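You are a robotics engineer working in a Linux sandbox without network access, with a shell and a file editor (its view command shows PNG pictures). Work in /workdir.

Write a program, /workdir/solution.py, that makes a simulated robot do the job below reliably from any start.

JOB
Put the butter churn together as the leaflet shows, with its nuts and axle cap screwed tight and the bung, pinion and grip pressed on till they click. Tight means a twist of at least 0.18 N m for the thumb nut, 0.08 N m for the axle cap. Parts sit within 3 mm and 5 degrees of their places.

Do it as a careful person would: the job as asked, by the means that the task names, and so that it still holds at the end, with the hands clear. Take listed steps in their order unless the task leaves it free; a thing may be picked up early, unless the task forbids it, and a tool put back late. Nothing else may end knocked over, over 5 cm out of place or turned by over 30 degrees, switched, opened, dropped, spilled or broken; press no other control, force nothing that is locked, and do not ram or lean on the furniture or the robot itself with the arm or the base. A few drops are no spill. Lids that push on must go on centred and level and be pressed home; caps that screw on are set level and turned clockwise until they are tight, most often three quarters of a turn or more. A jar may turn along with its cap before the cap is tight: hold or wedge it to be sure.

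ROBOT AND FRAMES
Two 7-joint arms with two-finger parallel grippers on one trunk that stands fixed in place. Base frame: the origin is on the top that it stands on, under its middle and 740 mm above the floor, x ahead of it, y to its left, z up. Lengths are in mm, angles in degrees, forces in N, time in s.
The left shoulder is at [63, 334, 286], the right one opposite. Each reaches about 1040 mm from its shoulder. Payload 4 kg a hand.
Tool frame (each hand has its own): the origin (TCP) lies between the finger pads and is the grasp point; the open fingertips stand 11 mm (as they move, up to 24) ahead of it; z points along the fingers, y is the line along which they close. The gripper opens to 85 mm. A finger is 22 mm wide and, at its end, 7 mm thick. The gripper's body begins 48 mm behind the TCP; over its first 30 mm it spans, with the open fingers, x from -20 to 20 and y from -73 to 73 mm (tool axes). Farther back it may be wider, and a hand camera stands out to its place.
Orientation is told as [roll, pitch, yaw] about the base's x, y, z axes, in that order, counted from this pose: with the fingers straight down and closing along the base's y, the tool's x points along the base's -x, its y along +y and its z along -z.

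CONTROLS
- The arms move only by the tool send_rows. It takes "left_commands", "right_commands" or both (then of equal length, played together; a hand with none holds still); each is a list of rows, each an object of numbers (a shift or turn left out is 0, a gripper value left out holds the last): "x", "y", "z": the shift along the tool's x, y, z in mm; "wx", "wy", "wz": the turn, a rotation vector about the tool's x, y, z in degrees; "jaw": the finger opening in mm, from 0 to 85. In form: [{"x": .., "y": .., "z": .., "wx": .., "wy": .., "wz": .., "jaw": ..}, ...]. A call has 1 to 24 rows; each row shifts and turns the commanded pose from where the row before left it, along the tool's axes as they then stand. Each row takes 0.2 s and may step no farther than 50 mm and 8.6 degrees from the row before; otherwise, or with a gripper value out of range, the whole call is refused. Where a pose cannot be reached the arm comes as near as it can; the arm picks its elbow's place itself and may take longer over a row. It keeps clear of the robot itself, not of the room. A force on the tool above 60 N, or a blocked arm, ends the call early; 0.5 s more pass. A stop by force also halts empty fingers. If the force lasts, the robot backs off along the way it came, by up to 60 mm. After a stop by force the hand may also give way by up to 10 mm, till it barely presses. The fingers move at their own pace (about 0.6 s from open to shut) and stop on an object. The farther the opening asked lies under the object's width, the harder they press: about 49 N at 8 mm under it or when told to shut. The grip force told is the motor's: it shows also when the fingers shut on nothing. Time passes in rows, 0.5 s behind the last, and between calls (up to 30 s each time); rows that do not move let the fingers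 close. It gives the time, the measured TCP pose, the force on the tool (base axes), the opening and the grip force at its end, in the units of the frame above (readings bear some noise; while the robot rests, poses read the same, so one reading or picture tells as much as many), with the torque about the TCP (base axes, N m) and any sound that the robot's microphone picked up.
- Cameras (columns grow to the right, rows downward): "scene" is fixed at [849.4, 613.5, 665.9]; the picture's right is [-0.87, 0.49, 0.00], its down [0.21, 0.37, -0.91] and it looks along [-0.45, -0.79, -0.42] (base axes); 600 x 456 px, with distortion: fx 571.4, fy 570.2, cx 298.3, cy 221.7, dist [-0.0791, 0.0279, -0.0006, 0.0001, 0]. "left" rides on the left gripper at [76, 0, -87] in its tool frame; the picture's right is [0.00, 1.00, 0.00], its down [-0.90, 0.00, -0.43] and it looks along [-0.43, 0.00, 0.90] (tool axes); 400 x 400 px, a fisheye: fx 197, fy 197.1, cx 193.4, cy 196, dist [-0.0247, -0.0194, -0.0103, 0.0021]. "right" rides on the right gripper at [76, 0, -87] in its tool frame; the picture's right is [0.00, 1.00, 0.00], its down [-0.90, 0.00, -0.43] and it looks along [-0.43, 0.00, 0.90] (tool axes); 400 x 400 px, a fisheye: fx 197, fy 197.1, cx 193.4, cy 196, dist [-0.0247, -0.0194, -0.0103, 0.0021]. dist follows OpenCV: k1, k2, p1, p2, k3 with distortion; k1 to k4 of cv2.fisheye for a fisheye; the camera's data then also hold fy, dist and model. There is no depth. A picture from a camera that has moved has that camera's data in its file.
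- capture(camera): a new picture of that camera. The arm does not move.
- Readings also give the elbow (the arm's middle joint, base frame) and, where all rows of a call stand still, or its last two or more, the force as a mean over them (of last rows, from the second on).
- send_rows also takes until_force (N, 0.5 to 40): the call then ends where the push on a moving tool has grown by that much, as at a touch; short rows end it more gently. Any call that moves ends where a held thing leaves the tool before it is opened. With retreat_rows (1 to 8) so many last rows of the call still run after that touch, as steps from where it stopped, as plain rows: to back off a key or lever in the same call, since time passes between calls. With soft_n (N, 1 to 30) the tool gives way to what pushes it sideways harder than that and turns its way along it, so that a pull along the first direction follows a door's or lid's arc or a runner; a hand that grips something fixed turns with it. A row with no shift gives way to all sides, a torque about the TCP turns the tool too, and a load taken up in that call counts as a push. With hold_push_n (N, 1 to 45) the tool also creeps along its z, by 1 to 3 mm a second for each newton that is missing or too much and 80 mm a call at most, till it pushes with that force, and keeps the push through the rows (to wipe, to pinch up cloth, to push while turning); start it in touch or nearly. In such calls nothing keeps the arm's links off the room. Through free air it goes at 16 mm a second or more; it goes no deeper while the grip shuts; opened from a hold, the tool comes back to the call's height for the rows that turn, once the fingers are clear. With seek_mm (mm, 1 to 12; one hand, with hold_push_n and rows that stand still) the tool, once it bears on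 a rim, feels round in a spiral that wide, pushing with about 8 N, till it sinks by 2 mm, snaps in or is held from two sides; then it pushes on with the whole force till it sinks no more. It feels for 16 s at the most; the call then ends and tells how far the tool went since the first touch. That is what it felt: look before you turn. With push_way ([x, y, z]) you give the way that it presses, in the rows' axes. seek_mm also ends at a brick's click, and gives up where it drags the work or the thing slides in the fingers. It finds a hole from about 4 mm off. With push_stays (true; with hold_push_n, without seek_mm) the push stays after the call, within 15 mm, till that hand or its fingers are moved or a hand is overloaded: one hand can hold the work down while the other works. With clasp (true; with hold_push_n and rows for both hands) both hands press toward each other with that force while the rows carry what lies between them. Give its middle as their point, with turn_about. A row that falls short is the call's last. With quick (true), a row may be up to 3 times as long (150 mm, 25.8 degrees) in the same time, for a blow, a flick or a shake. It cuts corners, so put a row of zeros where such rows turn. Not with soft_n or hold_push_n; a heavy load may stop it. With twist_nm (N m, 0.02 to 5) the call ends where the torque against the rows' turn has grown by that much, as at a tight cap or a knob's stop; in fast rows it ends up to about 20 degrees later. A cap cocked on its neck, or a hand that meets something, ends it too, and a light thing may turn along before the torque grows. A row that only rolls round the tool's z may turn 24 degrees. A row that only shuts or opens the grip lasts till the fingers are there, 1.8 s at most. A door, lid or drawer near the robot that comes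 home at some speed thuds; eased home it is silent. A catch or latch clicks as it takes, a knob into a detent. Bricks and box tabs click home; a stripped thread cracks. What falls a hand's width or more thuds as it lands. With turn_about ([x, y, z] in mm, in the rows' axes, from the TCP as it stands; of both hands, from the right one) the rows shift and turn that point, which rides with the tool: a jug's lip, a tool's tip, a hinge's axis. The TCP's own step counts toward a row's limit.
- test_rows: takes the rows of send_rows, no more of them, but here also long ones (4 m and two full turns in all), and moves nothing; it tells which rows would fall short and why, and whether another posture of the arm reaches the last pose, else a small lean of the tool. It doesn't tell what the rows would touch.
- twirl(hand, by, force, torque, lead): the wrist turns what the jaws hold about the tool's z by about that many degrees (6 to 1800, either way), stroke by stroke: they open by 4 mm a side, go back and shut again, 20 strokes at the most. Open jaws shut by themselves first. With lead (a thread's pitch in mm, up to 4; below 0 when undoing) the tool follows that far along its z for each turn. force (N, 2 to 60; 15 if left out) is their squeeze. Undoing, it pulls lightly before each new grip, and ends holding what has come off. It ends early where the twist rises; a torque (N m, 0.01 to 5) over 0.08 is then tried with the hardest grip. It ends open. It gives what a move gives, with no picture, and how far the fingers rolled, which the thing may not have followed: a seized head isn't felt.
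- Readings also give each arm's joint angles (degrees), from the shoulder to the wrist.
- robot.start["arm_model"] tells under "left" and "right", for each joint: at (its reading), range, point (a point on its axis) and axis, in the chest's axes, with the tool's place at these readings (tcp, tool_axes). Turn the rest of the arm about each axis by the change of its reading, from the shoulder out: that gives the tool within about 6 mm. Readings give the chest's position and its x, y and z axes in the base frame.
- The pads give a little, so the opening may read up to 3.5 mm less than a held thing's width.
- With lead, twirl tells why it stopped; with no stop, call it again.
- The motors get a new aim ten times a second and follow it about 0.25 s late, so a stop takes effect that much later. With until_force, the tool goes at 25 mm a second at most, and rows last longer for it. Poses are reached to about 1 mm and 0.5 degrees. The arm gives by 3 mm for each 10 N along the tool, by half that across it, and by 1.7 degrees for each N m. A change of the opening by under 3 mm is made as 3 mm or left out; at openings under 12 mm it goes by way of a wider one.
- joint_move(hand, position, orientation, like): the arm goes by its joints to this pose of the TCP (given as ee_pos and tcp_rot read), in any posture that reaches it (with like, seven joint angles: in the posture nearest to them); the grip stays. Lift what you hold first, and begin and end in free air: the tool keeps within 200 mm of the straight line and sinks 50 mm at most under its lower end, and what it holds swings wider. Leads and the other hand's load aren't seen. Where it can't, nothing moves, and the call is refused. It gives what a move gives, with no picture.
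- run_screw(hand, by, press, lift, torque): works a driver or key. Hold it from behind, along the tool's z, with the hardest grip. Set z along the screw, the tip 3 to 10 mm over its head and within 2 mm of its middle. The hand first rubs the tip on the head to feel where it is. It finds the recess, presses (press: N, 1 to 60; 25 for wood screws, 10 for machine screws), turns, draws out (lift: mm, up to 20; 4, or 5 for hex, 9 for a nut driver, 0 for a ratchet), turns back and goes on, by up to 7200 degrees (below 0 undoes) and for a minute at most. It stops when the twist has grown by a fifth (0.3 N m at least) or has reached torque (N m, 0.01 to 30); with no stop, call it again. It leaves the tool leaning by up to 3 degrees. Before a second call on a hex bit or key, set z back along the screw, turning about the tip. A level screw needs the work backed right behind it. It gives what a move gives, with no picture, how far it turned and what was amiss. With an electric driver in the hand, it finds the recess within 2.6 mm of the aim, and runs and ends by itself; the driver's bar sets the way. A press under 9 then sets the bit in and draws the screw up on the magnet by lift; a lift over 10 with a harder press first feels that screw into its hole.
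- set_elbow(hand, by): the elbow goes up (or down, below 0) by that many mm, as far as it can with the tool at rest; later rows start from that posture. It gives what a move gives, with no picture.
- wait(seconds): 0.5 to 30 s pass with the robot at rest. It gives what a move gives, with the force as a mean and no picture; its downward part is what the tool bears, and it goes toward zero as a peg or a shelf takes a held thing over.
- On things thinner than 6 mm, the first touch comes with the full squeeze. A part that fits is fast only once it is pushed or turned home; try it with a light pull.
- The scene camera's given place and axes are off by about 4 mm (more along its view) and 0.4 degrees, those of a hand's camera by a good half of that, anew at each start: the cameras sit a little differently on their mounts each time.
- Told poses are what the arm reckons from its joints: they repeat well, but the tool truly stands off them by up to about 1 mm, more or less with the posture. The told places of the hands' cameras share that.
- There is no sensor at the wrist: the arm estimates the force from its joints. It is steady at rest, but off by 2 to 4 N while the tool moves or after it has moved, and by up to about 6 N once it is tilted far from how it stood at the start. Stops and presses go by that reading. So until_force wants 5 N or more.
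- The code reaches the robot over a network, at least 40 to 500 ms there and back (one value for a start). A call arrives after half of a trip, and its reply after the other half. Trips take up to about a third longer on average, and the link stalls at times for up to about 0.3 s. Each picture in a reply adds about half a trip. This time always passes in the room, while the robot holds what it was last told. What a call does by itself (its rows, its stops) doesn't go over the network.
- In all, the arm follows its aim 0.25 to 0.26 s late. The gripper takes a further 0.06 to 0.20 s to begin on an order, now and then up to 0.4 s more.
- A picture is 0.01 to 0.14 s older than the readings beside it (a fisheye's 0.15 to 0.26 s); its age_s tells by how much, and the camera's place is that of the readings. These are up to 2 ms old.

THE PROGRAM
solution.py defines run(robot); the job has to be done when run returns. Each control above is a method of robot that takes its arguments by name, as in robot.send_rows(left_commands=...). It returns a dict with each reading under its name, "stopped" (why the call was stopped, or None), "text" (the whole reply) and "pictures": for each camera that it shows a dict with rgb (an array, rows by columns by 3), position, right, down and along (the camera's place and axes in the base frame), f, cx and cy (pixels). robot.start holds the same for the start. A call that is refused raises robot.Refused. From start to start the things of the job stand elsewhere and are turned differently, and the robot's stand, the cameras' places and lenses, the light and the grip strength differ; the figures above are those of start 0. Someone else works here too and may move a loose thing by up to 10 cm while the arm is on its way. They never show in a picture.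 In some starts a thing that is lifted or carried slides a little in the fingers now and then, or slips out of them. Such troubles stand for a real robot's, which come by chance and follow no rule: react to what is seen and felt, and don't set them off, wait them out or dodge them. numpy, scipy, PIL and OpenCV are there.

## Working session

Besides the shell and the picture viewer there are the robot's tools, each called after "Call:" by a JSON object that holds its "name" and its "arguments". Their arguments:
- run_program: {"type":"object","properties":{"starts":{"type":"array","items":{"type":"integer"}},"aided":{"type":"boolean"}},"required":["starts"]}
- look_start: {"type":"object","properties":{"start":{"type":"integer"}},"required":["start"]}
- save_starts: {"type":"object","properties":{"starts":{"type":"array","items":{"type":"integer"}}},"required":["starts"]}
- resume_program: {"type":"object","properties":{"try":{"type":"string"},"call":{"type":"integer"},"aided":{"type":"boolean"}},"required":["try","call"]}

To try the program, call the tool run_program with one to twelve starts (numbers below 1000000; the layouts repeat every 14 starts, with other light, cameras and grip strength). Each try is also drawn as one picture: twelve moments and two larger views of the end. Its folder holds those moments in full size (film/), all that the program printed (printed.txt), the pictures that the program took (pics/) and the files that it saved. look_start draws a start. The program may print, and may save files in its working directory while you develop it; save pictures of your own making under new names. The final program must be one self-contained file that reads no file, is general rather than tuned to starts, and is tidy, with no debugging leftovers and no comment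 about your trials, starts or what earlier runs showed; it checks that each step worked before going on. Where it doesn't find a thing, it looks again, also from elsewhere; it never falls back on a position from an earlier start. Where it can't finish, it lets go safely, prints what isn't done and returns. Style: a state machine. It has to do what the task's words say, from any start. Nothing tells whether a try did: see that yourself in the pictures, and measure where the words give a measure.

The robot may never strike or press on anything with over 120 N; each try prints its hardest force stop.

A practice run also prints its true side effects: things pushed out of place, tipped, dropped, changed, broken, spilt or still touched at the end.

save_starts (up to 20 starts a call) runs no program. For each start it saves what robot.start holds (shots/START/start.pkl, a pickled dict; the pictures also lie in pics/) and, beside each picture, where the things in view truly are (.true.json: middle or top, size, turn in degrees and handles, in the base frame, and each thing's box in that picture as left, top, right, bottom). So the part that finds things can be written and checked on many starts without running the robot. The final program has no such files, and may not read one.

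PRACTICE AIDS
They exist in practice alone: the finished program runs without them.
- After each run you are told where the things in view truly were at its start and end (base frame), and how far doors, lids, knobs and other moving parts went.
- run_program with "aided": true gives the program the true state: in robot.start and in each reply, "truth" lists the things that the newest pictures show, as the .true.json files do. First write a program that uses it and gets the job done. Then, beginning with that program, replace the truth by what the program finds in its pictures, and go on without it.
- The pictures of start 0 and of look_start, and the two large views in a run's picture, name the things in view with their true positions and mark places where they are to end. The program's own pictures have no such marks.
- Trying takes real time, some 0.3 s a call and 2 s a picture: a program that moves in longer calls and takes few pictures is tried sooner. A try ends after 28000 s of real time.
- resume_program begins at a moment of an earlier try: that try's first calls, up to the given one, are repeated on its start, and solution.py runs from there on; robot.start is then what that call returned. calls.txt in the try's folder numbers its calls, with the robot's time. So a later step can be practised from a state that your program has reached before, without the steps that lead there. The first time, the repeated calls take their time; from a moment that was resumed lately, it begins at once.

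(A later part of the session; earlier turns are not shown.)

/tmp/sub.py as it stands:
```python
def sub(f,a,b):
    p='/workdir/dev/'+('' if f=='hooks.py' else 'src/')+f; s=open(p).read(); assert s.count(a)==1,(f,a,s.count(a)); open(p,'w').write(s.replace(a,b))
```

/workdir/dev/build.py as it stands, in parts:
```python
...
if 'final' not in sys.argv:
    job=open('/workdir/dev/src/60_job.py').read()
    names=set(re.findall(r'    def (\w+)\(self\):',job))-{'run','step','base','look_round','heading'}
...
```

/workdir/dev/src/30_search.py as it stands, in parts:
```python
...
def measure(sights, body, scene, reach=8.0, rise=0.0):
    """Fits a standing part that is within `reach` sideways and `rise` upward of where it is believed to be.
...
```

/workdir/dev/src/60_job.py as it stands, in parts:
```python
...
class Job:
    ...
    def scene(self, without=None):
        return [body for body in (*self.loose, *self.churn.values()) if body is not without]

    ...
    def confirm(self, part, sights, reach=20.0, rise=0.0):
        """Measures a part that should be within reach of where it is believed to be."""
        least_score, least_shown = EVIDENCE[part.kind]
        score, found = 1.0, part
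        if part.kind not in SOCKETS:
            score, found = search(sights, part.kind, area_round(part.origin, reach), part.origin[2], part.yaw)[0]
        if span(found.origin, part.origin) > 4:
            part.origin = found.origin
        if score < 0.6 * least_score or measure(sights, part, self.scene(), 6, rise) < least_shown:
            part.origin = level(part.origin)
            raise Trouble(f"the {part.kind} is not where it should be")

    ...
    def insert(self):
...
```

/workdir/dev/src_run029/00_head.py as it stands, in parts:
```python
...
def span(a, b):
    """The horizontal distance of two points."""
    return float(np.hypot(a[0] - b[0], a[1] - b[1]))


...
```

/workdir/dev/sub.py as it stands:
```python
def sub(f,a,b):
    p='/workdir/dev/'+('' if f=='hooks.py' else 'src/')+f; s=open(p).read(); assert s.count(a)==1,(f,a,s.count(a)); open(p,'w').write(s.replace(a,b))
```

```bash
cd /workdir; cat dev/src/00_head.py dev/src/20_sight.py dev/src/30_search.py
```

```text
"""Puts the butter churn together as its leaflet shows.

The hand cameras find the parts by colour and measure them by fitting their outlines. A state machine takes
each step of the leaflet through find, take, place and check. Lengths are in mm, angles in degrees.
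"""
import functools
import itertools
from collections import Counter
from dataclasses import dataclass, replace

import cv2
import numpy as np
from scipy import ndimage
from scipy.spatial.transform import Rotation

UP = np.array([0.0, 0.0, 1.0])


def wrap(angle):
    return (angle + 180) % 360 - 180


def unit(angle):
    return np.array([np.cos(np.radians(angle)), np.sin(np.radians(angle)), 0.0])


def bearing(vector):
    return float(np.degrees(np.arctan2(vector[1], vector[0])))


def level(point, z=0.0):
    return np.array([point[0], point[1], z], float)


def span(a, b):
    """The horizontal distance of two points."""
    return float(np.hypot(a[0] - b[0], a[1] - b[1]))


def turn(*rotation_vector):
    return Rotation.from_rotvec(np.array(rotation_vector, float), degrees=True).as_matrix()


# ---------------------------------------------------------------- pictures

PALM_ROW = 308


def fingertip(opening):
    """How far the fingertips stand ahead of the TCP."""
    return float(np.sqrt(56.9 ** 2 - (opening / 2 - 5.5) ** 2) - 32.2)


def box(x, y, z):
    return np.array(list(itertools.product(x, y, z)), float)


class Sight:
    """A picture of a hand camera. `mount` corrects the camera's told place and axes (mm and degrees, own axes)."""

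    def __init__(self, picture, tool_origin, tool_axes, opening, mount):
        self.picture, self.mount, self.shares = picture, mount, None
        self.tool_origin, self.tool_axes = tool_origin, tool_axes
        self.rgb = picture["rgb"].astype(np.float32)
        grey = self.rgb @ np.float32([0.3, 0.59, 0.11])
        self.tones = np.dstack([grey, 1.5 * (self.rgb[..., 0] - grey), 1.5 * (self.rgb[..., 2] - grey)])
        self.told_axes = Rotation.from_matrix(np.array([picture[k] for k in ("right", "down", "along")]).T).as_matrix()
        self.clear = self.unmasked(opening)

    def unmasked(self, opening):
        """1 where the picture shows the room, 0 outside the lens's circle and on the gripper."""
        height, width = self.rgb.shape[:2]
        clear = np.zeros((height, width), np.uint8)
        cv2.circle(clear, (round(self.picture["cx"]), round(self.picture["cy"])), int(self.picture["f"]), 1, -1)
        clear[:2] = clear[:, :2] = clear[:, -2:] = clear[PALM_ROW:] = 0
        tip, half = fingertip(opening), opening / 2
        for side, border in ((-1, 0), (1, width)):
            pad = box((-9.5, 9.5), (half, half + 7), (tip - 38, tip - 0.5))
            back = np.vstack([box((6,), (half, half + 9), (tip - 19,)), box((7,), (half, half + 15), (tip - 38,))])
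            knuckle = np.array([(7, half + 1, tip - 38), (-9.5, half, tip - 38), (19, half / 2 + 1, -55)])
            pad, back, knuckle = (self.pixels(self.tool_origin + (piece * (1, side, 1)) @ self.tool_axes.T)
                                  for piece in (pad, back, knuckle))
            for outline in (pad, back, np.vstack([knuckle, (border, knuckle[0, 1] - 4), (border, height)])):
                cv2.fillConvexPoly(clear, cv2.convexHull(outline.round().astype(np.int32)), 0)
        return cv2.erode(clear, np.ones((3, 3), np.uint8)).astype(np.float32)

    @property
    def eye(self):
        return np.asarray(self.picture["position"]) + self.told_axes @ self.mount[:3]

    @property
    def axes(self):
        return self.told_axes @ turn(*self.mount[3:])

    def pixels(self, points):
        local = (points - self.eye) @ self.axes
        aside = np.maximum(np.hypot(local[..., 0], local[..., 1]), 1e-9)
        angle = np.arctan2(aside, local[..., 2])
        bent = np.minimum(angle, 1.3) ** 2
        scale = angle * np.polyval([*self.picture["dist"][::-1], 1], bent) / aside
        return np.stack([self.picture["f"] * local[..., 0] * scale + self.picture["cx"],
                         self.picture["fy"] * local[..., 1] * scale + self.picture["cy"]], axis=-1)

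    @staticmethod
    def sample(image, pixels):
        pixels = pixels.astype(np.float32)
        return cv2.remap(image, pixels[..., 0], pixels[..., 1], cv2.INTER_LINEAR)


# ---------------------------------------------------------------- measuring by outlines

PROFILE_STEP = 0.5
FREEDOMS = ("x", "y", "z", "roll", "pitch", "yaw", "swell")


class Edges:
    """The edges that a body should show in a picture, and how much the picture changes across each of them."""

    def __init__(self, sight, body, scene, reach):
        eye = sight.eye
        pace = 2.0 * np.linalg.norm(eye - body.at((0, 0), body.length)) / sight.picture["f"]
        found = [edge for solid in body.solids for edge in solid.edges(body.local(eye), pace)]
        points, ways, outs = (np.vstack(column) @ body.axes.T for column in zip(*found))
        points += body.origin
        pixels = sight.pixels(points)
        slopes = np.stack([(sight.pixels(points + 0.1 * axis) - pixels) / 0.1 for axis in np.eye(3)], axis=-1)
        along = np.einsum("nij,nj->ni", slopes, ways)
        along /= np.linalg.norm(along, axis=1, keepdims=True) + 1e-9
        across = along[:, ::-1] * (1, -1)
        keep = sight.sample(sight.clear, pixels[:, None] + across[:, None] * np.array([[-1.5], [1.5]])).min(1) > 0.9
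        for other in {body, *scene}:
            keep &= ~other.hides(points, eye)
        self.points, self.pixels, self.across = points[keep], pixels[keep], across[keep]
        pull = np.einsum("nij,ni->nj", slopes[keep], self.across)
        degree = np.pi / 180
        self.by_body = np.c_[pull, np.cross(self.points - body.origin, pull) * degree, (pull * outs[keep]).sum(1)]
        self.by_mount = -np.c_[pull @ sight.axes, np.cross(self.points - eye, pull) @ sight.axes * degree]
        self.offsets = np.arange(-reach - 3, reach + 3.01, PROFILE_STEP)
        self.strength = np.zeros((0, len(self.offsets)))
        if keep.any():
            line = self.pixels[:, None] + self.across[:, None] * self.offsets[:, None]
            tones = np.mean([sight.sample(sight.tones, line + along[keep][:, None] * k) for k in (-0.8, 0, 0.8)], 0)
            change = ndimage.gaussian_filter1d(tones, 0.7 / PROFILE_STEP, axis=1, order=1) / PROFILE_STEP
            self.strength = np.linalg.norm(change, axis=2) * sight.sample(sight.clear, line)

    def crests(self):
        """For each place on each profile, whether an edge is there, how sure that is, and its exact offset."""
        before, here, after = self.strength[:, :-2], self.strength[:, 1:-1], self.strength[:, 2:]
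        crest = (here > before) & (here >= after)
        shift = 0.5 * (after - before) / np.maximum(2 * here - before - after, 1e-6)
        return crest * here ** 2 / (here ** 2 + 25), self.offsets[1:-1] + PROFILE_STEP * np.clip(shift, -0.5, 0.5)


def nudge(body, change):
    body.origin = body.origin + change[:3]
    body.axes = turn(*change[3:6]) @ body.axes


def sweep(sights, body, scene, ranges, frame=np.eye(3)):
    """Moves the body to where its edges match best, on a grid of (reach, step) for each named freedom."""
    grid = np.array(list(itertools.product(*(np.arange(-r, r + 1e-6, s) for r, s in ranges.values()))))
    changes = grid @ directions(ranges, frame).T
    scores = np.zeros(len(changes))
    for sight in sights:
        edges = Edges(sight, body, scene, 24)
        sure = ndimage.gaussian_filter1d(edges.crests()[0], 0.9 / PROFILE_STEP, axis=1)
        places = np.rint((changes @ edges.by_body.T - edges.offsets[1]) / PROFILE_STEP).astype(int)
        scores += sure[np.arange(len(sure)), np.clip(places, 0, sure.shape[1] - 1)].sum(1)
    farness = ((grid / [r for r, _ in ranges.values()]) ** 2).sum(1)
    nudge(body, changes[np.argmax(scores * (1 - 0.05 * farness))])


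def directions(names, frame):
    """The named freedoms of a frame as columns of shift, turn and swell in the base's axes."""
    whole = np.eye(7)
    whole[:3, :3] = whole[3:6, 3:6] = frame
    return whole[:, [FREEDOMS.index(name) for name in names]]


def fit(sights, bodies, scene, frame=np.eye(3), mount_spread=None):
    """Fits the outlines of bodies ({body: {freedom: spread}}), and with mount_spread the camera's mount too.
    Returns, for each body, the share of its edges that the pictures show, and their number."""
    moves = [directions(spreads, frame) for spreads in bodies.values()]
    spread = np.array([s for spreads in bodies.values() for s in spreads.values()] + list(mount_spread or ()))
    ends = np.cumsum([0] + [len(spreads) for spreads in bodies.values()])
    total = np.zeros(len(spread))
    for width in (2.0, 1.0, 0.7):
        views = []
        for sight, (index, body) in itertools.product(sights, enumerate(bodies)):
            edges = Edges(sight, body, scene, 4)
            row = np.zeros((len(edges.points), len(spread)))
            row[:, ends[index]:ends[index + 1]] = edges.by_body @ moves[index]
            if mount_spread:
                row[:, -6:] = edges.by_mount
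            swell = edges.by_body[:, 6] * (moves[index] @ total[ends[index]:ends[index + 1]])[6]
            sure, offset = edges.crests()
            views.append((row, sure, offset - swell[:, None], np.full(len(row), index)))
        rows, sures, offsets, owners = (np.concatenate(column) for column in zip(*views))
        change = np.zeros(len(spread))
        for _ in range(6):
            likely = sures * np.exp(-0.5 * ((offsets - (rows @ change)[:, None]) / width) ** 2)
            weights = likely / (likely.sum(1, keepdims=True) + 0.25)
            change = np.linalg.solve((rows.T * weights.sum(1)) @ rows + np.diag(spread ** -2.0),
                                     rows.T @ (weights * offsets).sum(1) - total / spread ** 2)
        for index, body in enumerate(bodies):
            nudge(body, moves[index] @ change[ends[index]:ends[index + 1]])
        if mount_spread:
            sights[0].mount += change[-6:]
        total += change
    shown = likely.max(1, initial=0)
    return [(shown[owners == i].sum() / max((owners == i).sum(), 1), (owners == i).sum()) for i in range(len(bodies))]


# ---------------------------------------------------------------- finding by colour

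# Colours as the middle and spread of (log red/green, log blue/green), counted from the table's own colour.
COLOURS = {
    "table": (-0.01, 0.01, 0.03, 0.035), "cream": (0.105, -0.04, 0.035, 0.04), "pale": (0.14, -0.18, 0.05, 0.05),
    "wood": (0.28, -0.26, 0.07, 0.1), "brass": (0.29, -0.75, 0.1, 0.22), "red": (0.95, 0.04, 0.28, 0.1),
    "blue": (-0.28, 0.55, 0.14, 0.17), "grey": (0.065, 0.1, 0.035, 0.04),
}
# For each part: its colour, the height at which that shows, and the turns to try.
LOOKS = {
    "base": ("cream", 18, range(-48, 49, 6)), "rack": ("wood", 10, range(-60, 61, 5)),
    "bridge": ("red", 9, range(-180, 180, 6)), "wheel": ("red", 9, (0,)), "lid": ("wood", 11, (0,)),
    "nut": ("brass", 11, (0,)), "pinion": ("steel", 13, (0,)), "cap": ("black", 11, (0,)),
    "grip": ("wood", 26, (0,)), "bung": ("blue", 12, (0,)), "bush": ("brass", 12, (0,)), "pillar": ("wood", 115, (0,)),
}
TABLE, OWN_TABLE = ((0, 460), (-735, 70)), ((0, 476), (-745, -15))
CELL = 2.0


def colour_shares(sight):
    """For each colour, how well each pixel has it."""
    logs = np.log(cv2.GaussianBlur(sight.rgb, (0, 0), 0.7) + 6)
    tints = np.dstack([logs[..., 0] - logs[..., 1], logs[..., 2] - logs[..., 1], logs[..., 1]])
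    spots = sight.pixels(box(np.arange(100, 450, 7), np.arange(-720, 0, 7), (0,)))[None]
    tints -= np.median(sight.sample(tints, spots)[sight.sample(sight.clear, spots) > 0.9], axis=0)
    likely = {name: (1 + (((tints[..., 0] - u) / du) ** 2 + ((tints[..., 1] - v) / dv) ** 2) / 6) ** -4
              for name, (u, v, du, dv) in COLOURS.items()}
    shares = {name: value / (sum(likely.values()) + 0.003) for name, value in likely.items()}
    shares["wood"] += shares["pale"]
    dark = np.clip((-0.25 - tints[..., 2]) / 0.25, 0, 1)
    shares["black"], shares["steel"] = shares["grey"] * dark, shares["grey"] * (1 - 0.8 * dark)
    return shares


def from_above(sights, points, read):
    """Blends what `read(sight, pixels)` gives for the points (rows, columns, 3), trusting steep views most.
    Also tells how well each point is in view, from 0 to 1."""
    total = weights = 0
    for sight in sights:
        pixels, rays = sight.pixels(points), sight.eye - points
        weight = sight.sample(sight.clear, pixels) * (rays[..., 2] / np.linalg.norm(rays, axis=2)).clip(0) ** 6
        total, weights = total + weight * read(sight, pixels), weights + weight
    return total / (weights + 0.01), np.minimum(weights * 20, 1)


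def ground(area, border, z):
    xs, ys = (np.arange(low - border * CELL, high + border * CELL, CELL) for low, high in area)
    return box(xs, ys, (z,)).reshape(len(xs), len(ys), 3)


def peaks(scores, border, count=4):
    inner = scores[border:-border, border:-border]
    found = np.argwhere(inner == ndimage.maximum_filter(inner, 11)) + border
    return sorted(map(tuple, found), key=lambda peak: -scores[peak])[:count]


def footprint(body, half):
    """How far each cell round the origin lies outside the shadow that a body casts straight down."""
    steps = np.arange(-half, half + 1) * CELL
    points = body.local(box(steps, steps, (body.middle[2],)))
    outside = [np.maximum(solid.outside(points), np.maximum(solid.low - points[:, 2], points[:, 2] - solid.high))
               if 45 < body.tilt < 135 else solid.outside(points) for solid in body.solids if solid.shows]
    return np.min(outside, axis=0).reshape(len(steps), -1)


def colour_maps(sights, colour, points, footprints):
    """For each footprint laid on each of the points, the share of a colour in it and in a band round it."""
    for sight in sights:
        sight.shares = sight.shares or colour_shares(sight)
    share, known = from_above(sights, points, lambda sight, pixels: sight.sample(sight.shares[colour], pixels))
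    masks = [(np.float32(outside < -1), np.float32((outside > 5) & (outside < 11))) for outside in footprints]
    return [[cv2.filter2D(share * known, -1, mask) / cv2.filter2D(known, -1, mask).clip(0.6 * mask.sum())
             for mask in pair] for pair in masks]


def outline_maps(sights, points, footprints):
    """For each footprint laid on each of the points, how well the edges in the pictures run along its outline."""
    def edge_ways(sight, pixels):
        slope = doubled_slope(cv2.GaussianBlur(sight.sample(sight.tones, pixels), (0, 0), 0.8))
        return slope.sum(2) / (abs(slope).sum(2) + 4)

    def doubled_slope(image):
        return (np.gradient(image, axis=0) + 1j * np.gradient(image, axis=1)) ** 2

    ways, _ = from_above(sights, points, edge_ways)
    rims = [doubled_slope(outside) * np.exp(-0.5 * ((outside + 1) / 2) ** 2) for outside in footprints]
    return [(cv2.filter2D(ways.real, -1, rim.real) + cv2.filter2D(ways.imag, -1, rim.imag)) / abs(rim).sum()
            for rim in rims]


def search(sights, kind, area=TABLE, foot=0.0, yaw=None):
    """The places in an area where a part's colour has the part's shape, as (score, body), best first."""
    if kind == "jar":
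        return search_jar(sights, area, foot)
    colour, height, yaws = LOOKS[kind]
    yaws = yaws if yaw is None else (yaw,)
    border = int((radius_of(kind) + 12) / CELL)
    points = ground(area, border, foot + height)
    footprints = [footprint(standing(kind, np.zeros(3), tried), border) for tried in yaws]
    scores = [inner - outer for inner, outer in colour_maps(sights, colour, points, footprints)]
    best, choice = np.max(scores, axis=0), np.argmax(scores, axis=0)
    found = [(best[peak], standing(kind, level(points[peak], foot), yaws[choice[peak]]))
             for peak in peaks(best, border)]
    if yaw is None and kind in ("lid", "wheel"):
        for _, body in found:
            face_mark(sights, body)
    if yaw is None and kind == "bridge":  # Its arms are nearly alike: only its edges tell which is the short one.
        found = [(score, standing(kind, body.origin, body.yaw + third))
                 for score, body in found for third in (0, 120, -120)]
    return found


def search_jar(sights, area, foot):
    """The glass has little colour, so this looks for the circle of its rim."""
    jar = standing("jar", np.zeros(3))
    border = int((radius_of("jar") + 6) / CELL)
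    points = ground(area, border, foot + jar.top)
    scores = 2 * outline_maps(sights, points, [footprint(jar, border)])[0]
    return [(scores[peak], standing("jar", level(points[peak], foot))) for peak in peaks(scores, border)]


def search_fallen(sights, kind, area, support):
    """Like search, for a part that may have fallen over. `support` gives the point on which it rests at a place."""
    colour, height, _ = LOOKS[kind]
    border = int((resting(kind, np.zeros(3), 0, 0).length / 2 + 24) / CELL)
    found = []
    for tilt, yaws in ((0, (0,)), (90, range(0, 180, 5) if kind == "pillar" else range(0, 360, 30))):
        points = ground(area, border, 12 if tilt else height)
        footprints = [footprint(resting(kind, np.zeros(3), tilt, yaw), border) for yaw in yaws]
        colours = colour_maps(sights, colour, points, footprints)
        scores = [inner - outer for inner, outer in colours]
        if kind == "pillar":  # It may be on the rack, which has its colour.
            scores = [inner * outline for (inner, _), outline in zip(colours, outline_maps(sights, points, footprints))]
        best, choice = np.max(scores, axis=0), np.argmax(scores, axis=0)
        found += [(best[peak], resting(kind, support(points[peak]), tilt, yaws[choice[peak]]))
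                  for peak in peaks(best, border, 8)]
    return sorted(found, key=lambda entry: -entry[0])


def face_mark(sights, body):
    """Turns the lid to where its filler neck shows, or the wheel to where its crank pin shows."""
    def roughness(sight, pixels):
        return np.linalg.norm(np.gradient(sight.sample(sight.tones, pixels), axis=1), axis=2)

    mark = body.solids[2]
    spokes = np.array([level((mark.x, mark.y), mark.high) + (mark.radius + step) * unit(angle)
                       for angle in range(0, 360, 30) for step in np.arange(-5, 2.1)])
    yaws = np.arange(-180, 180, 3.0)
    points = np.array([body.origin + spokes @ turn(0, 0, yaw).T for yaw in yaws]).reshape(12 * len(yaws), -1, 3)
    rough, _ = from_above(sights, points, roughness)
    body.axes = turn(0, 0, yaws[np.argmax(np.sqrt(rough.sum(1)).reshape(len(yaws), -1).sum(1))])


def measure(sights, body, scene, reach=8.0, rise=0.0):
    """Fits a standing part that is within `reach` sideways and `rise` upward of where it is believed to be.
    Returns the share of its edges that the pictures show."""
    ranges = {"x": (reach, reach / 8), "y": (reach, reach / 8), **({"z": (rise, 1)} if rise else {})}
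    if body.kind in ("base", "rack", "bridge", "lid", "wheel"):
        ranges["yaw"] = (6, 1.5)
    sweep(sights, body, scene, ranges)
    spreads = {name: limit / 2 for name, (limit, _) in ranges.items()}
    shown, count = fit(sights, {body: {**spreads, "swell": 0.2}}, scene)[0]
    return shown if count >= 12 else 0.0


def measure_fallen(sights, seen, scene, support):
    """Finds out which way up a part rests near where the search saw it. Returns the share of its edges that the
    pictures show, and the part. A pillar may lie across other things."""
    kind, tried = seen.kind, []
    attitudes = [(tilt, yaw) for tilt in (0, *TILTS[kind]) for yaw in (range(0, 360, 20) if tilt % 180 else (0,))]
    guesses = [seen] if kind == "pillar" else [resting(kind, support(seen.middle), *attitude) for attitude in attitudes]
    for body in guesses:
        ranges, frame = {"x": (6, 0.75), "y": (6, 0.75)}, turn(0, 0, body.yaw)
        spreads = {"x": 2, "y": 2, "swell": 0.2, **({"yaw": 8} if 1 < body.tilt < 179 else {})}
        if kind == "pillar" and body.tilt:
            body.origin = body.origin + 6 * UP
            ranges = {"x": (9, 3), "y": (9, 1.5), "z": (18, 3), "pitch": (12, 2), "yaw": (6, 1.5)}
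            spreads.update(x=4, z=4, pitch=3)
        sweep(sights, body, scene, ranges, frame)
        shown, count = fit(sights, {body: spreads}, scene, frame)[0]
        tried.append(((shown - 0.3) * count, shown if count >= 24 else 0.0, body))
    return max(tried, key=lambda entry: entry[0])[1:]
```

```bash
cd /workdir; python3 - <<'E'
import sys
sys.path.insert(0,'/workdir/dev')
from sub import sub
sub('60_job.py', '''        if span(found.origin, part.origin) > 4:
            part.origin = found.origin
        if score < 0.6 * least_score or measure(sights, part, self.scene(), 6, rise) < least_shown:
''', '''        origins = [part.origin, found.origin] if span(found.origin, part.origin) > 4 else [part.origin]
        guesses = [replace(part, origin=origin) for origin in origins]
        shown = [measure(sights, guess, self.scene(), 6, rise) for guess in guesses]
        best = guesses[np.argmax(shown)]
        part.origin, part.axes = best.origin, best.axes
        if score < 0.6 * least_score or max(shown) < least_shown:
''')
E
cat dev/src/10_shapes.py dev/src/40_arm.py
```

```text
# ---------------------------------------------------------------- shapes

@dataclass(frozen=True)
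class Drum:
    """An upright cylinder with chamfered ends. `shows` names the edges that a picture can be trusted to show:
    the t(op)'s outline, the near edge of its f(ace), the b(ottom), the s(ides) and the mouth of its h(ole)."""
    radius: float
    low: float
    high: float
    x: float = 0.0
    y: float = 0.0
    bore: float = 0.0
    chamfer: float = 0.0
    shows: str = "tfbsh"
    opaque: bool = True

    def shifted(self, x, y, z):
        return replace(self, x=self.x + x, y=self.y + y, low=self.low + z, high=self.high + z)

    def edges(self, eye, pace):
        """Points on the edges seen from `eye`, their directions, and their outward directions."""
        centre = np.array([self.x, self.y, 0.0])
        found = []
        circles = {"t": (self.radius, self.high - self.chamfer), "f": (self.radius - self.chamfer, self.high),
                   "b": (self.radius, self.low + self.chamfer), "h": (self.bore, self.high)}
        for name, (radius, z) in circles.items():
            if name in self.shows and radius:
                angles = np.linspace(0, 2 * np.pi, max(8, int(2 * np.pi * radius / pace)), endpoint=False)
                out = np.c_[np.cos(angles), np.sin(angles), 0 * angles]
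                if name in "tf":
                    out = out[(out @ (eye - centre) > self.radius) == (name == "f")]
                found.append((centre + radius * out + z * UP, np.cross(UP, out), -out if name == "h" else out))
        distance = span(eye, centre)
        if "s" in self.shows and distance > 1.5 * self.radius:
            length = self.high - self.low - 2 * self.chamfer
            count = max(1, int(length * distance / np.linalg.norm(eye - centre - self.high * UP) / pace))
            heights = self.low + self.chamfer + length * (np.arange(count) + 0.5) / count
            for side in (-1, 1):
                out = unit(bearing(eye - centre) + side * np.degrees(np.arccos(self.radius / distance)))
                points = centre + self.radius * out + np.outer(heights, UP)
                found.append((points, np.tile(UP, (count, 1)), np.tile(out, (count, 1))))
        return found

    def crossing(self, starts, ways):
        """Where the lines starts + t * ways enter and leave the footprint."""
        offset = starts[:, :2] - (self.x, self.y)
        a = np.maximum((ways[:, :2] ** 2).sum(1), 1e-9)
        b = (offset * ways[:, :2]).sum(1)
        root = np.sqrt(np.maximum(b * b - a * ((offset ** 2).sum(1) - (self.radius - 0.3) ** 2), 0))
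        return (-b - root) / a, (-b + root) / a

    def outside(self, points):
        """How far the points lie outside the footprint."""
        return np.hypot(points[:, 0] - self.x, points[:, 1] - self.y) - self.radius


@dataclass(frozen=True)
class Block:
    """An upright prism over a convex polygon (counterclockwise) with rounded corners."""
    corners: tuple
    low: float
    high: float
    rounding: float = 0.0
    shows: str = "tb"
    opaque: bool = True

    def shifted(self, x, y, z):
        corners = tuple((a + x, b + y) for a, b in self.corners)
        return replace(self, corners=corners, low=self.low + z, high=self.high + z)

    def sides(self):
        starts = np.array([level(corner) for corner in self.corners])
        ways = np.roll(starts, -1, axis=0) - starts
        lengths = np.linalg.norm(ways, axis=1)
        return starts, ways / lengths[:, None], np.cross(ways / lengths[:, None], UP), lengths

    def edges(self, eye, pace):
        found = []
        for start, way, out, length in zip(*self.sides()):
            steps = np.arange(self.rounding + pace / 2, length - self.rounding, pace)
            for name, z in (("t", self.high), ("b", self.low)):
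                if name in self.shows and len(steps):
                    points = start + np.outer(steps, way) + z * UP
                    found.append((points, np.tile(way, (len(steps), 1)), np.tile(out, (len(steps), 1))))
        return found

    def crossing(self, starts, ways):
        corners, _, outs, _ = self.sides()
        depth = (corners * outs).sum(1) - 0.3 - starts @ outs.T
        rate = ways @ outs.T + 1e-9
        return np.where(rate < 0, depth / rate, -np.inf).max(1), np.where(rate > 0, depth / rate, np.inf).min(1)

    def outside(self, points):
        corners, _, outs, _ = self.sides()
        return (points @ outs.T - (corners * outs).sum(1)).max(1)


def bar(start, end, width, low, high, **more):
    start, end = level(start), level(end)
    side = unit(bearing(end - start) + 90) * width / 2
    return Block(tuple(tuple(p[:2]) for p in (start - side, end - side, end + side, start + side)), low, high, **more)


# Each part's origin is the middle of its foot, and its x axis points to the churn's front.
REAR_ROD, LEFT_ROD, RIGHT_ROD = (-65.6, 0.0), (35.7, 62.1), (35.7, -62.1)
FILLER, CRANK_PIN = (30.0, 0.0), (0.0, 34.0)
RACK_PILLARS = ((-14.8, -79.4), (-14.8, -27.4), (-14.8, 24.6))
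RACK_DASHER = (0.0, 76.6)
PLATE = ((66, -84), (66, 84), (10.7, 84), (-86.5, 27), (-86.5, -27), (10.7, -84))

SHAPES = {
    "base": (Block(PLATE, 2.5, 18.2, rounding=12), Drum(3.85, 20, 192, *REAR_ROD, chamfer=0.8, shows="ts"),
             *(Drum(3.85, 20, 163, *rod, chamfer=0.4, shows="ts") for rod in (LEFT_ROD, RIGHT_ROD))),
    "rack": (bar((0, -104.3), (0, 104.3), 90, 0, 9.5, rounding=2),),
    "jar": (Drum(48, 0, 95, opaque=False),),
    "dasher": (Drum(3.8, 70, 149, chamfer=1, shows="ts"), Drum(35, 15, 70, shows="", opaque=False)),
    "lid": (Drum(51.2, 8, 11), Drum(11.9, 11, 25, bore=4.4, chamfer=0.5, shows="tfsh"),
            Drum(10.9, 11, 19.8, *FILLER, bore=7.3, shows="tfh")),
    "bung": (Drum(10.3, 9, 17, chamfer=0.4),),
    "pillar": (Drum(8.85, 0, 120, bore=4.4, shows="tfsh"),),
    "bridge": (Drum(14.5, 0, 11, bore=7.5), Drum(11.8, 0, 18.7, *REAR_ROD, bore=4.3),
               *(Drum(12, 0, 10, *rod, bore=4.4) for rod in (LEFT_ROD, RIGHT_ROD)),
               *(bar((0, 0), rod, 16, 0, 9.5, rounding=14) for rod in (REAR_ROD, LEFT_ROD, RIGHT_ROD))),
    "bush": (Drum(10.9, 12.5, 18, bore=3.7),),
    "nut": (Drum(13.4, 4, 14, bore=4.1, chamfer=0.6),),
    "pinion": (Drum(9.7, 10, 23, chamfer=1.5, shows="tfs"), Drum(12.7, 0, 10, shows="tf"),
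               Drum(17, 0, 10, shows="", opaque=False)),
    "wheel": (Drum(47, 0, 9, shows="tf"), Drum(10.6, 9, 17, bore=4.2, shows="tfsh"),
              Drum(3.2, 9, 24, *CRANK_PIN, shows="tfs"), Drum(51.5, 0, 9, shows="", opaque=False)),
    "cap": (Drum(11.7, -0.7, 19, chamfer=2),),
    "grip": (Drum(10.1, 27, 33, shows="ts"), Drum(6.9, 0, 16, shows="bs"), Drum(7, 16, 40, shows="t")),
}

# The parts that can fall over, as they look from any side (the widest drum first), and the tilts at which they lie.
HOLLOW = Drum(4.2, 0, 0, shows="b", opaque=False)
WHOLE = {
    "bung": (Drum(10.3, 9, 17), Drum(7.2, 3, 9, shows="s"), Drum(5.8, 0, 3, shows="b")),
    "pillar": (Drum(8.85, 0, 120, bore=4.4), HOLLOW),
    "bush": (Drum(10.9, 12.5, 18, bore=3.9), Drum(7.3, 1, 12.5, shows="bs"), HOLLOW),
    "nut": (Drum(13.6, 4, 14, bore=4.1), Drum(8, 0, 4, shows="bs"), HOLLOW),
    "pinion": (Drum(16.5, 0, 10), Drum(9.7, 10, 23, shows="tfs"), HOLLOW),
    "cap": (Drum(11.7, 0, 18), HOLLOW),
    "grip": (Drum(10.1, 25, 35, shows="s"), Drum(6.9, 0, 16, shows="bs"), Drum(7, 16, 40, shows="t")),
}
TILTS = {"bung": (62, 90, 180), "pillar": (90,), "bush": (68, 90, 180), "nut": (90, 180), "pinion": (90, 123, 180),
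         "cap": (90, 180), "grip": (83, 180)}


@dataclass(eq=False)
class Body:
    """A part, and where it is believed to be."""
    kind: str
    origin: np.ndarray
    axes: np.ndarray
    solids: tuple

    @property
    def yaw(self):
        return wrap(bearing(self.axes[:, 1]) - 90)

    @property
    def tilt(self):
        return float(np.degrees(np.arccos(np.clip(self.axes[2, 2], -1, 1))))

    @property
    def length(self):
        return max(solid.high for solid in self.solids)

    @property
    def top(self):
        return self.origin[2] + self.length

    @property
    def middle(self):
        return self.at((0, 0), self.length / 2)

    @property
    def lowest(self):
        """The height of the lowest point of a round part."""
        return min(self.at((0, 0), z)[2] - drum.radius * np.sin(np.radians(self.tilt))
                   for drum in self.solids for z in (drum.low, drum.high))

    def at(self, spot, z=0.0):
        return self.origin + self.axes @ level(spot, z)

    def local(self, points):
        return (points - self.origin) @ self.axes

    def hides(self, points, eye):
        starts = self.local(points)
        ways = self.local(eye) - starts
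        rise = np.where(abs(ways[:, 2]) < 1e-6, 1e-6, ways[:, 2])
        hidden = np.zeros(len(points), bool)
        for solid in self.solids:
            if solid.opaque:
                enter, leave = solid.crossing(starts, ways)
                under = (solid.low + 0.3 - starts[:, 2]) / rise
                over = (solid.high - 0.3 - getattr(solid, "chamfer", 0) - starts[:, 2]) / rise
                enter = np.maximum(np.maximum(enter, np.minimum(under, over)), 0)
                hidden |= enter + 1e-4 < np.minimum(np.minimum(leave, np.maximum(under, over)), 1)
        return hidden

    def clearance(self, points):
        """How far each point lies beside or above the part."""
        points = self.local(points)
        return np.min([np.maximum(solid.outside(points), points[:, 2] - solid.high) for solid in self.solids], axis=0)


def radius_of(kind):
    """The radius of a circle about a part's origin that holds all of it."""
    return max(np.hypot(solid.x, solid.y) + solid.radius if isinstance(solid, Drum)
               else np.linalg.norm(solid.corners, axis=1).max() for solid in SHAPES[kind])


def standing(kind, origin, yaw=0.0):
    return Body(kind, np.array(origin, float), turn(0, 0, yaw), SHAPES[kind])


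def resting(kind, support, tilt, yaw):
    """A part that rests with its middle over a point, tipped toward its yaw."""
    body = Body(kind, np.zeros(3), turn(0, 0, yaw) @ turn(0, tilt, 0), WHOLE[kind])
    body.origin = support - level(body.middle, body.lowest)
    return body


# ---------------------------------------------------------------- arms

CRUISE = 215.0  # Whatever hangs no lower than this passes over everything on the table.
ROW_KEYS = ("x", "y", "z", "wx", "wy", "wz")


class Trouble(Exception):
    """A step did not go as it should."""


@dataclass(frozen=True)
class Pose:
    """A place of the TCP. The heading is the way from it to the hand's camera; the lean tips the wrist that way."""
    point: np.ndarray
    heading: float
    lean: float = 0.0

    @property
    def axes(self):
        return turn(0, 0, self.heading) @ turn(180, 0, 0) @ turn(0, -self.lean, 0)

    def moved(self, shift):
        return replace(self, point=self.point + shift)

    def at_least(self, z):
        return self.moved(UP * max(z - self.point[2], 0))


class Link:
    """Calls the robot, and keeps its newest readings and whether it heard a click."""

    def __init__(self, robot):
        self.robot, self.readings, self.clicked = robot, robot.start, False

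    def call(self, control, **arguments):
        try:
            reply = getattr(self.robot, control)(**arguments)
        except self.robot.Refused as refusal:
            raise Trouble(f"{control} was refused: {refusal}") from refusal
        if control != "capture":
            self.readings = reply
            heard = [line for line in reply["text"].splitlines() if line.startswith("heard")]
            self.clicked |= any(word in line for line in heard for word in ("snap", "click"))
        return reply


class Arm:
    """One arm, with the part that it holds. `hold` is that part's origin and axes in the tool's frame."""

    def __init__(self, link, hand):
        self.link, self.hand = link, hand
        self.side = 1 if hand == "left" else -1
        self.shoulder = np.array([60.0, 330.0 * self.side, 286.0])
        self.mount = np.zeros(6)
        self.part = self.hold = self.width = None

    def read(self, name):
        return np.array(self.link.readings[f"{self.hand}_{name}"], float)

    @property
    def point(self):
        return self.read("ee_pos")

    @property
    def axes(self):
        return Rotation.from_euler("xyz", self.read("tcp_rot"), degrees=True).as_matrix() @ turn(0, 180, 0)

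    @property
    def opening(self):
        return float(self.read("grip_width"))

    @property
    def pose(self):
        about = self.azimuth(self.point) - self.side * self.read("joint angles")[6]
        heading = about + wrap(bearing(self.axes[:, 1]) + 90 - about)
        return Pose(self.point, heading, float(np.degrees(np.arctan2(-self.axes[2, 0], -self.axes[2, 2]))))

    def azimuth(self, point):
        return bearing(point - self.shoulder)

    def around(self, azimuth, radius, z):
        return level(self.shoulder, z) + radius * unit(azimuth)

    def reaches(self, pose):
        wrist = pose.point - 309 * pose.axes[:, 2]
        roll = pose.heading - self.azimuth(pose.point)
        return 246 < np.linalg.norm(wrist - self.shoulder) < 735 and abs(roll) < 135

    def send(self, rows, **options):
        """Plays rows, and tells whether they ended early. Only a stop that was asked for is no trouble."""
        for first in range(0, len(rows), 24):
            commands = {f"{self.hand}_commands": rows[first:first + 24]}
            stopped = self.link.call("send_rows", **commands, **options)["stopped"]
            if self.part:
                self.part.origin, self.part.axes = self.point + self.axes @ self.hold[0], self.axes @ self.hold[1]
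                if self.opening < self.width - 3 or "left the tool" in (stopped or ""):
                    lost, self.part = self.part, None
                    raise Trouble(f"the {lost.kind} slipped out of the fingers")
            if stopped and not options:
                raise Trouble(stopped)
            if stopped:
                return True
        return False

    def follow(self, poses, gain=1.0, jaw=None, **options):
        rows, point, axes = [], self.point, self.axes
        for pose in poses:
            step = np.r_[(pose.point - point) @ axes, Rotation.from_matrix(axes.T @ pose.axes).as_rotvec(degrees=True)]
            rows.append({**dict(zip(ROW_KEYS, (gain * step).tolist())), **({} if jaw is None else {"jaw": jaw})})
            point, axes = pose.point, pose.axes
        return self.send(rows, **options)

    def way(self, start, end, pace=35.0, curved=False):
        """Poses from start to end, along a line or curved round the arm's own column."""
        ends = np.array([(*pose.point, self.azimuth(pose.point), span(pose.point, self.shoulder),
                          pose.heading, pose.lean) for pose in (start, end)])
        change = ends[1] - ends[0]
        swing = np.radians(change[3]) * ends[:, 4].max()
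        length = np.linalg.norm((change[2], change[4], swing) if curved else change[:3])
        count = int(max(length / pace, np.hypot(*change[5:]) / 7.5)) + 1
        return [Pose(self.around(row[3], row[4], row[2]) if curved else row[:3], row[5], row[6])
                for row in np.linspace(*ends, count + 1)[1:]]

    def go(self, goal, pace=35.0, **options):
        return self.follow(self.way(self.pose, goal, pace), **options)

    def shift(self, vector, pace, **options):
        """Moves straight by a vector, and tells whether that ended early."""
        count = int(np.linalg.norm(vector) / pace) + 1
        return self.send([dict(zip(ROW_KEYS, (vector @ self.axes / count).tolist()))] * count, **options)

    def rise(self, height, pace=35.0):
        self.shift(UP * height, pace)

    def travel(self, goal, jaw=None):
        """Goes up, over everything, and down to the goal. A hand that leans far travels upright."""
        hang = max(fingertip(0), np.linalg.norm(self.hold[0]) if self.part else 0)
        start = self.pose
        up, over = start.at_least(CRUISE + hang), goal.at_least(CRUISE + hang)
        stops = [up, over]
        if max(abs(up.lean), abs(over.lean)) > 30:
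            stops[1:1] = replace(up, lean=0), replace(over, lean=0)
        legs = [pose for leg in zip(stops, stops[1:]) for pose in self.way(*leg, curved=True)]
        self.follow(self.way(start, up) + legs, jaw=jaw)
        self.follow(self.way(self.pose, over) + self.way(over, goal, 25))

    def settle(self, goal, within=0.4):
        """Creeps up on a pose till the readings agree with it."""
        for _ in range(7):
            miss = goal.point - self.point
            askew = np.degrees(Rotation.from_matrix(self.axes.T @ goal.axes).magnitude())
            if np.hypot(*miss[:2]) < within and abs(miss[2]) < 2 * within and askew < within:
                return
            self.go(goal, 20, gain=0.6 if np.linalg.norm(miss) < 2.5 else 1.0)
        if np.linalg.norm(goal.point - self.point) > 3:
            raise Trouble(f"the {self.hand} hand does not get to {goal.point.round()}")

    def lower(self, depth, pace=2.5, force=7.0):
        """Goes straight down, and tells whether it touched something."""
        return self.shift(-UP * depth, pace, until_force=force)

    def push(self, force, rows=({},) * 5, **options):
        """Bears straight down with a force."""
        self.send(list(rows), hold_push_n=force, push_way=(-UP @ self.axes).tolist(), **options)

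    def jaw(self, opening):
        self.send([{"jaw": opening}])

    def take_hold(self, part, axes):
        self.part, self.width = part, self.opening
        self.hold = (part.origin - self.point) @ axes, axes.T @ part.axes

    def let_go(self, opening):
        self.part = None
        self.jaw(opening)

    def pose_for(self, origin, heading):
        """The pose that stands the held part upright at a place."""
        pose = Pose(origin, heading, -float(np.degrees(np.arcsin(self.hold[1][0, 2]))))
        return pose.moved(-pose.axes @ self.hold[0])

    def look(self):
        self.send([{}])
        picture = self.link.call("capture", camera=self.hand)["pictures"][self.hand]
        return Sight(picture, self.point, self.axes, self.opening, self.mount)
```

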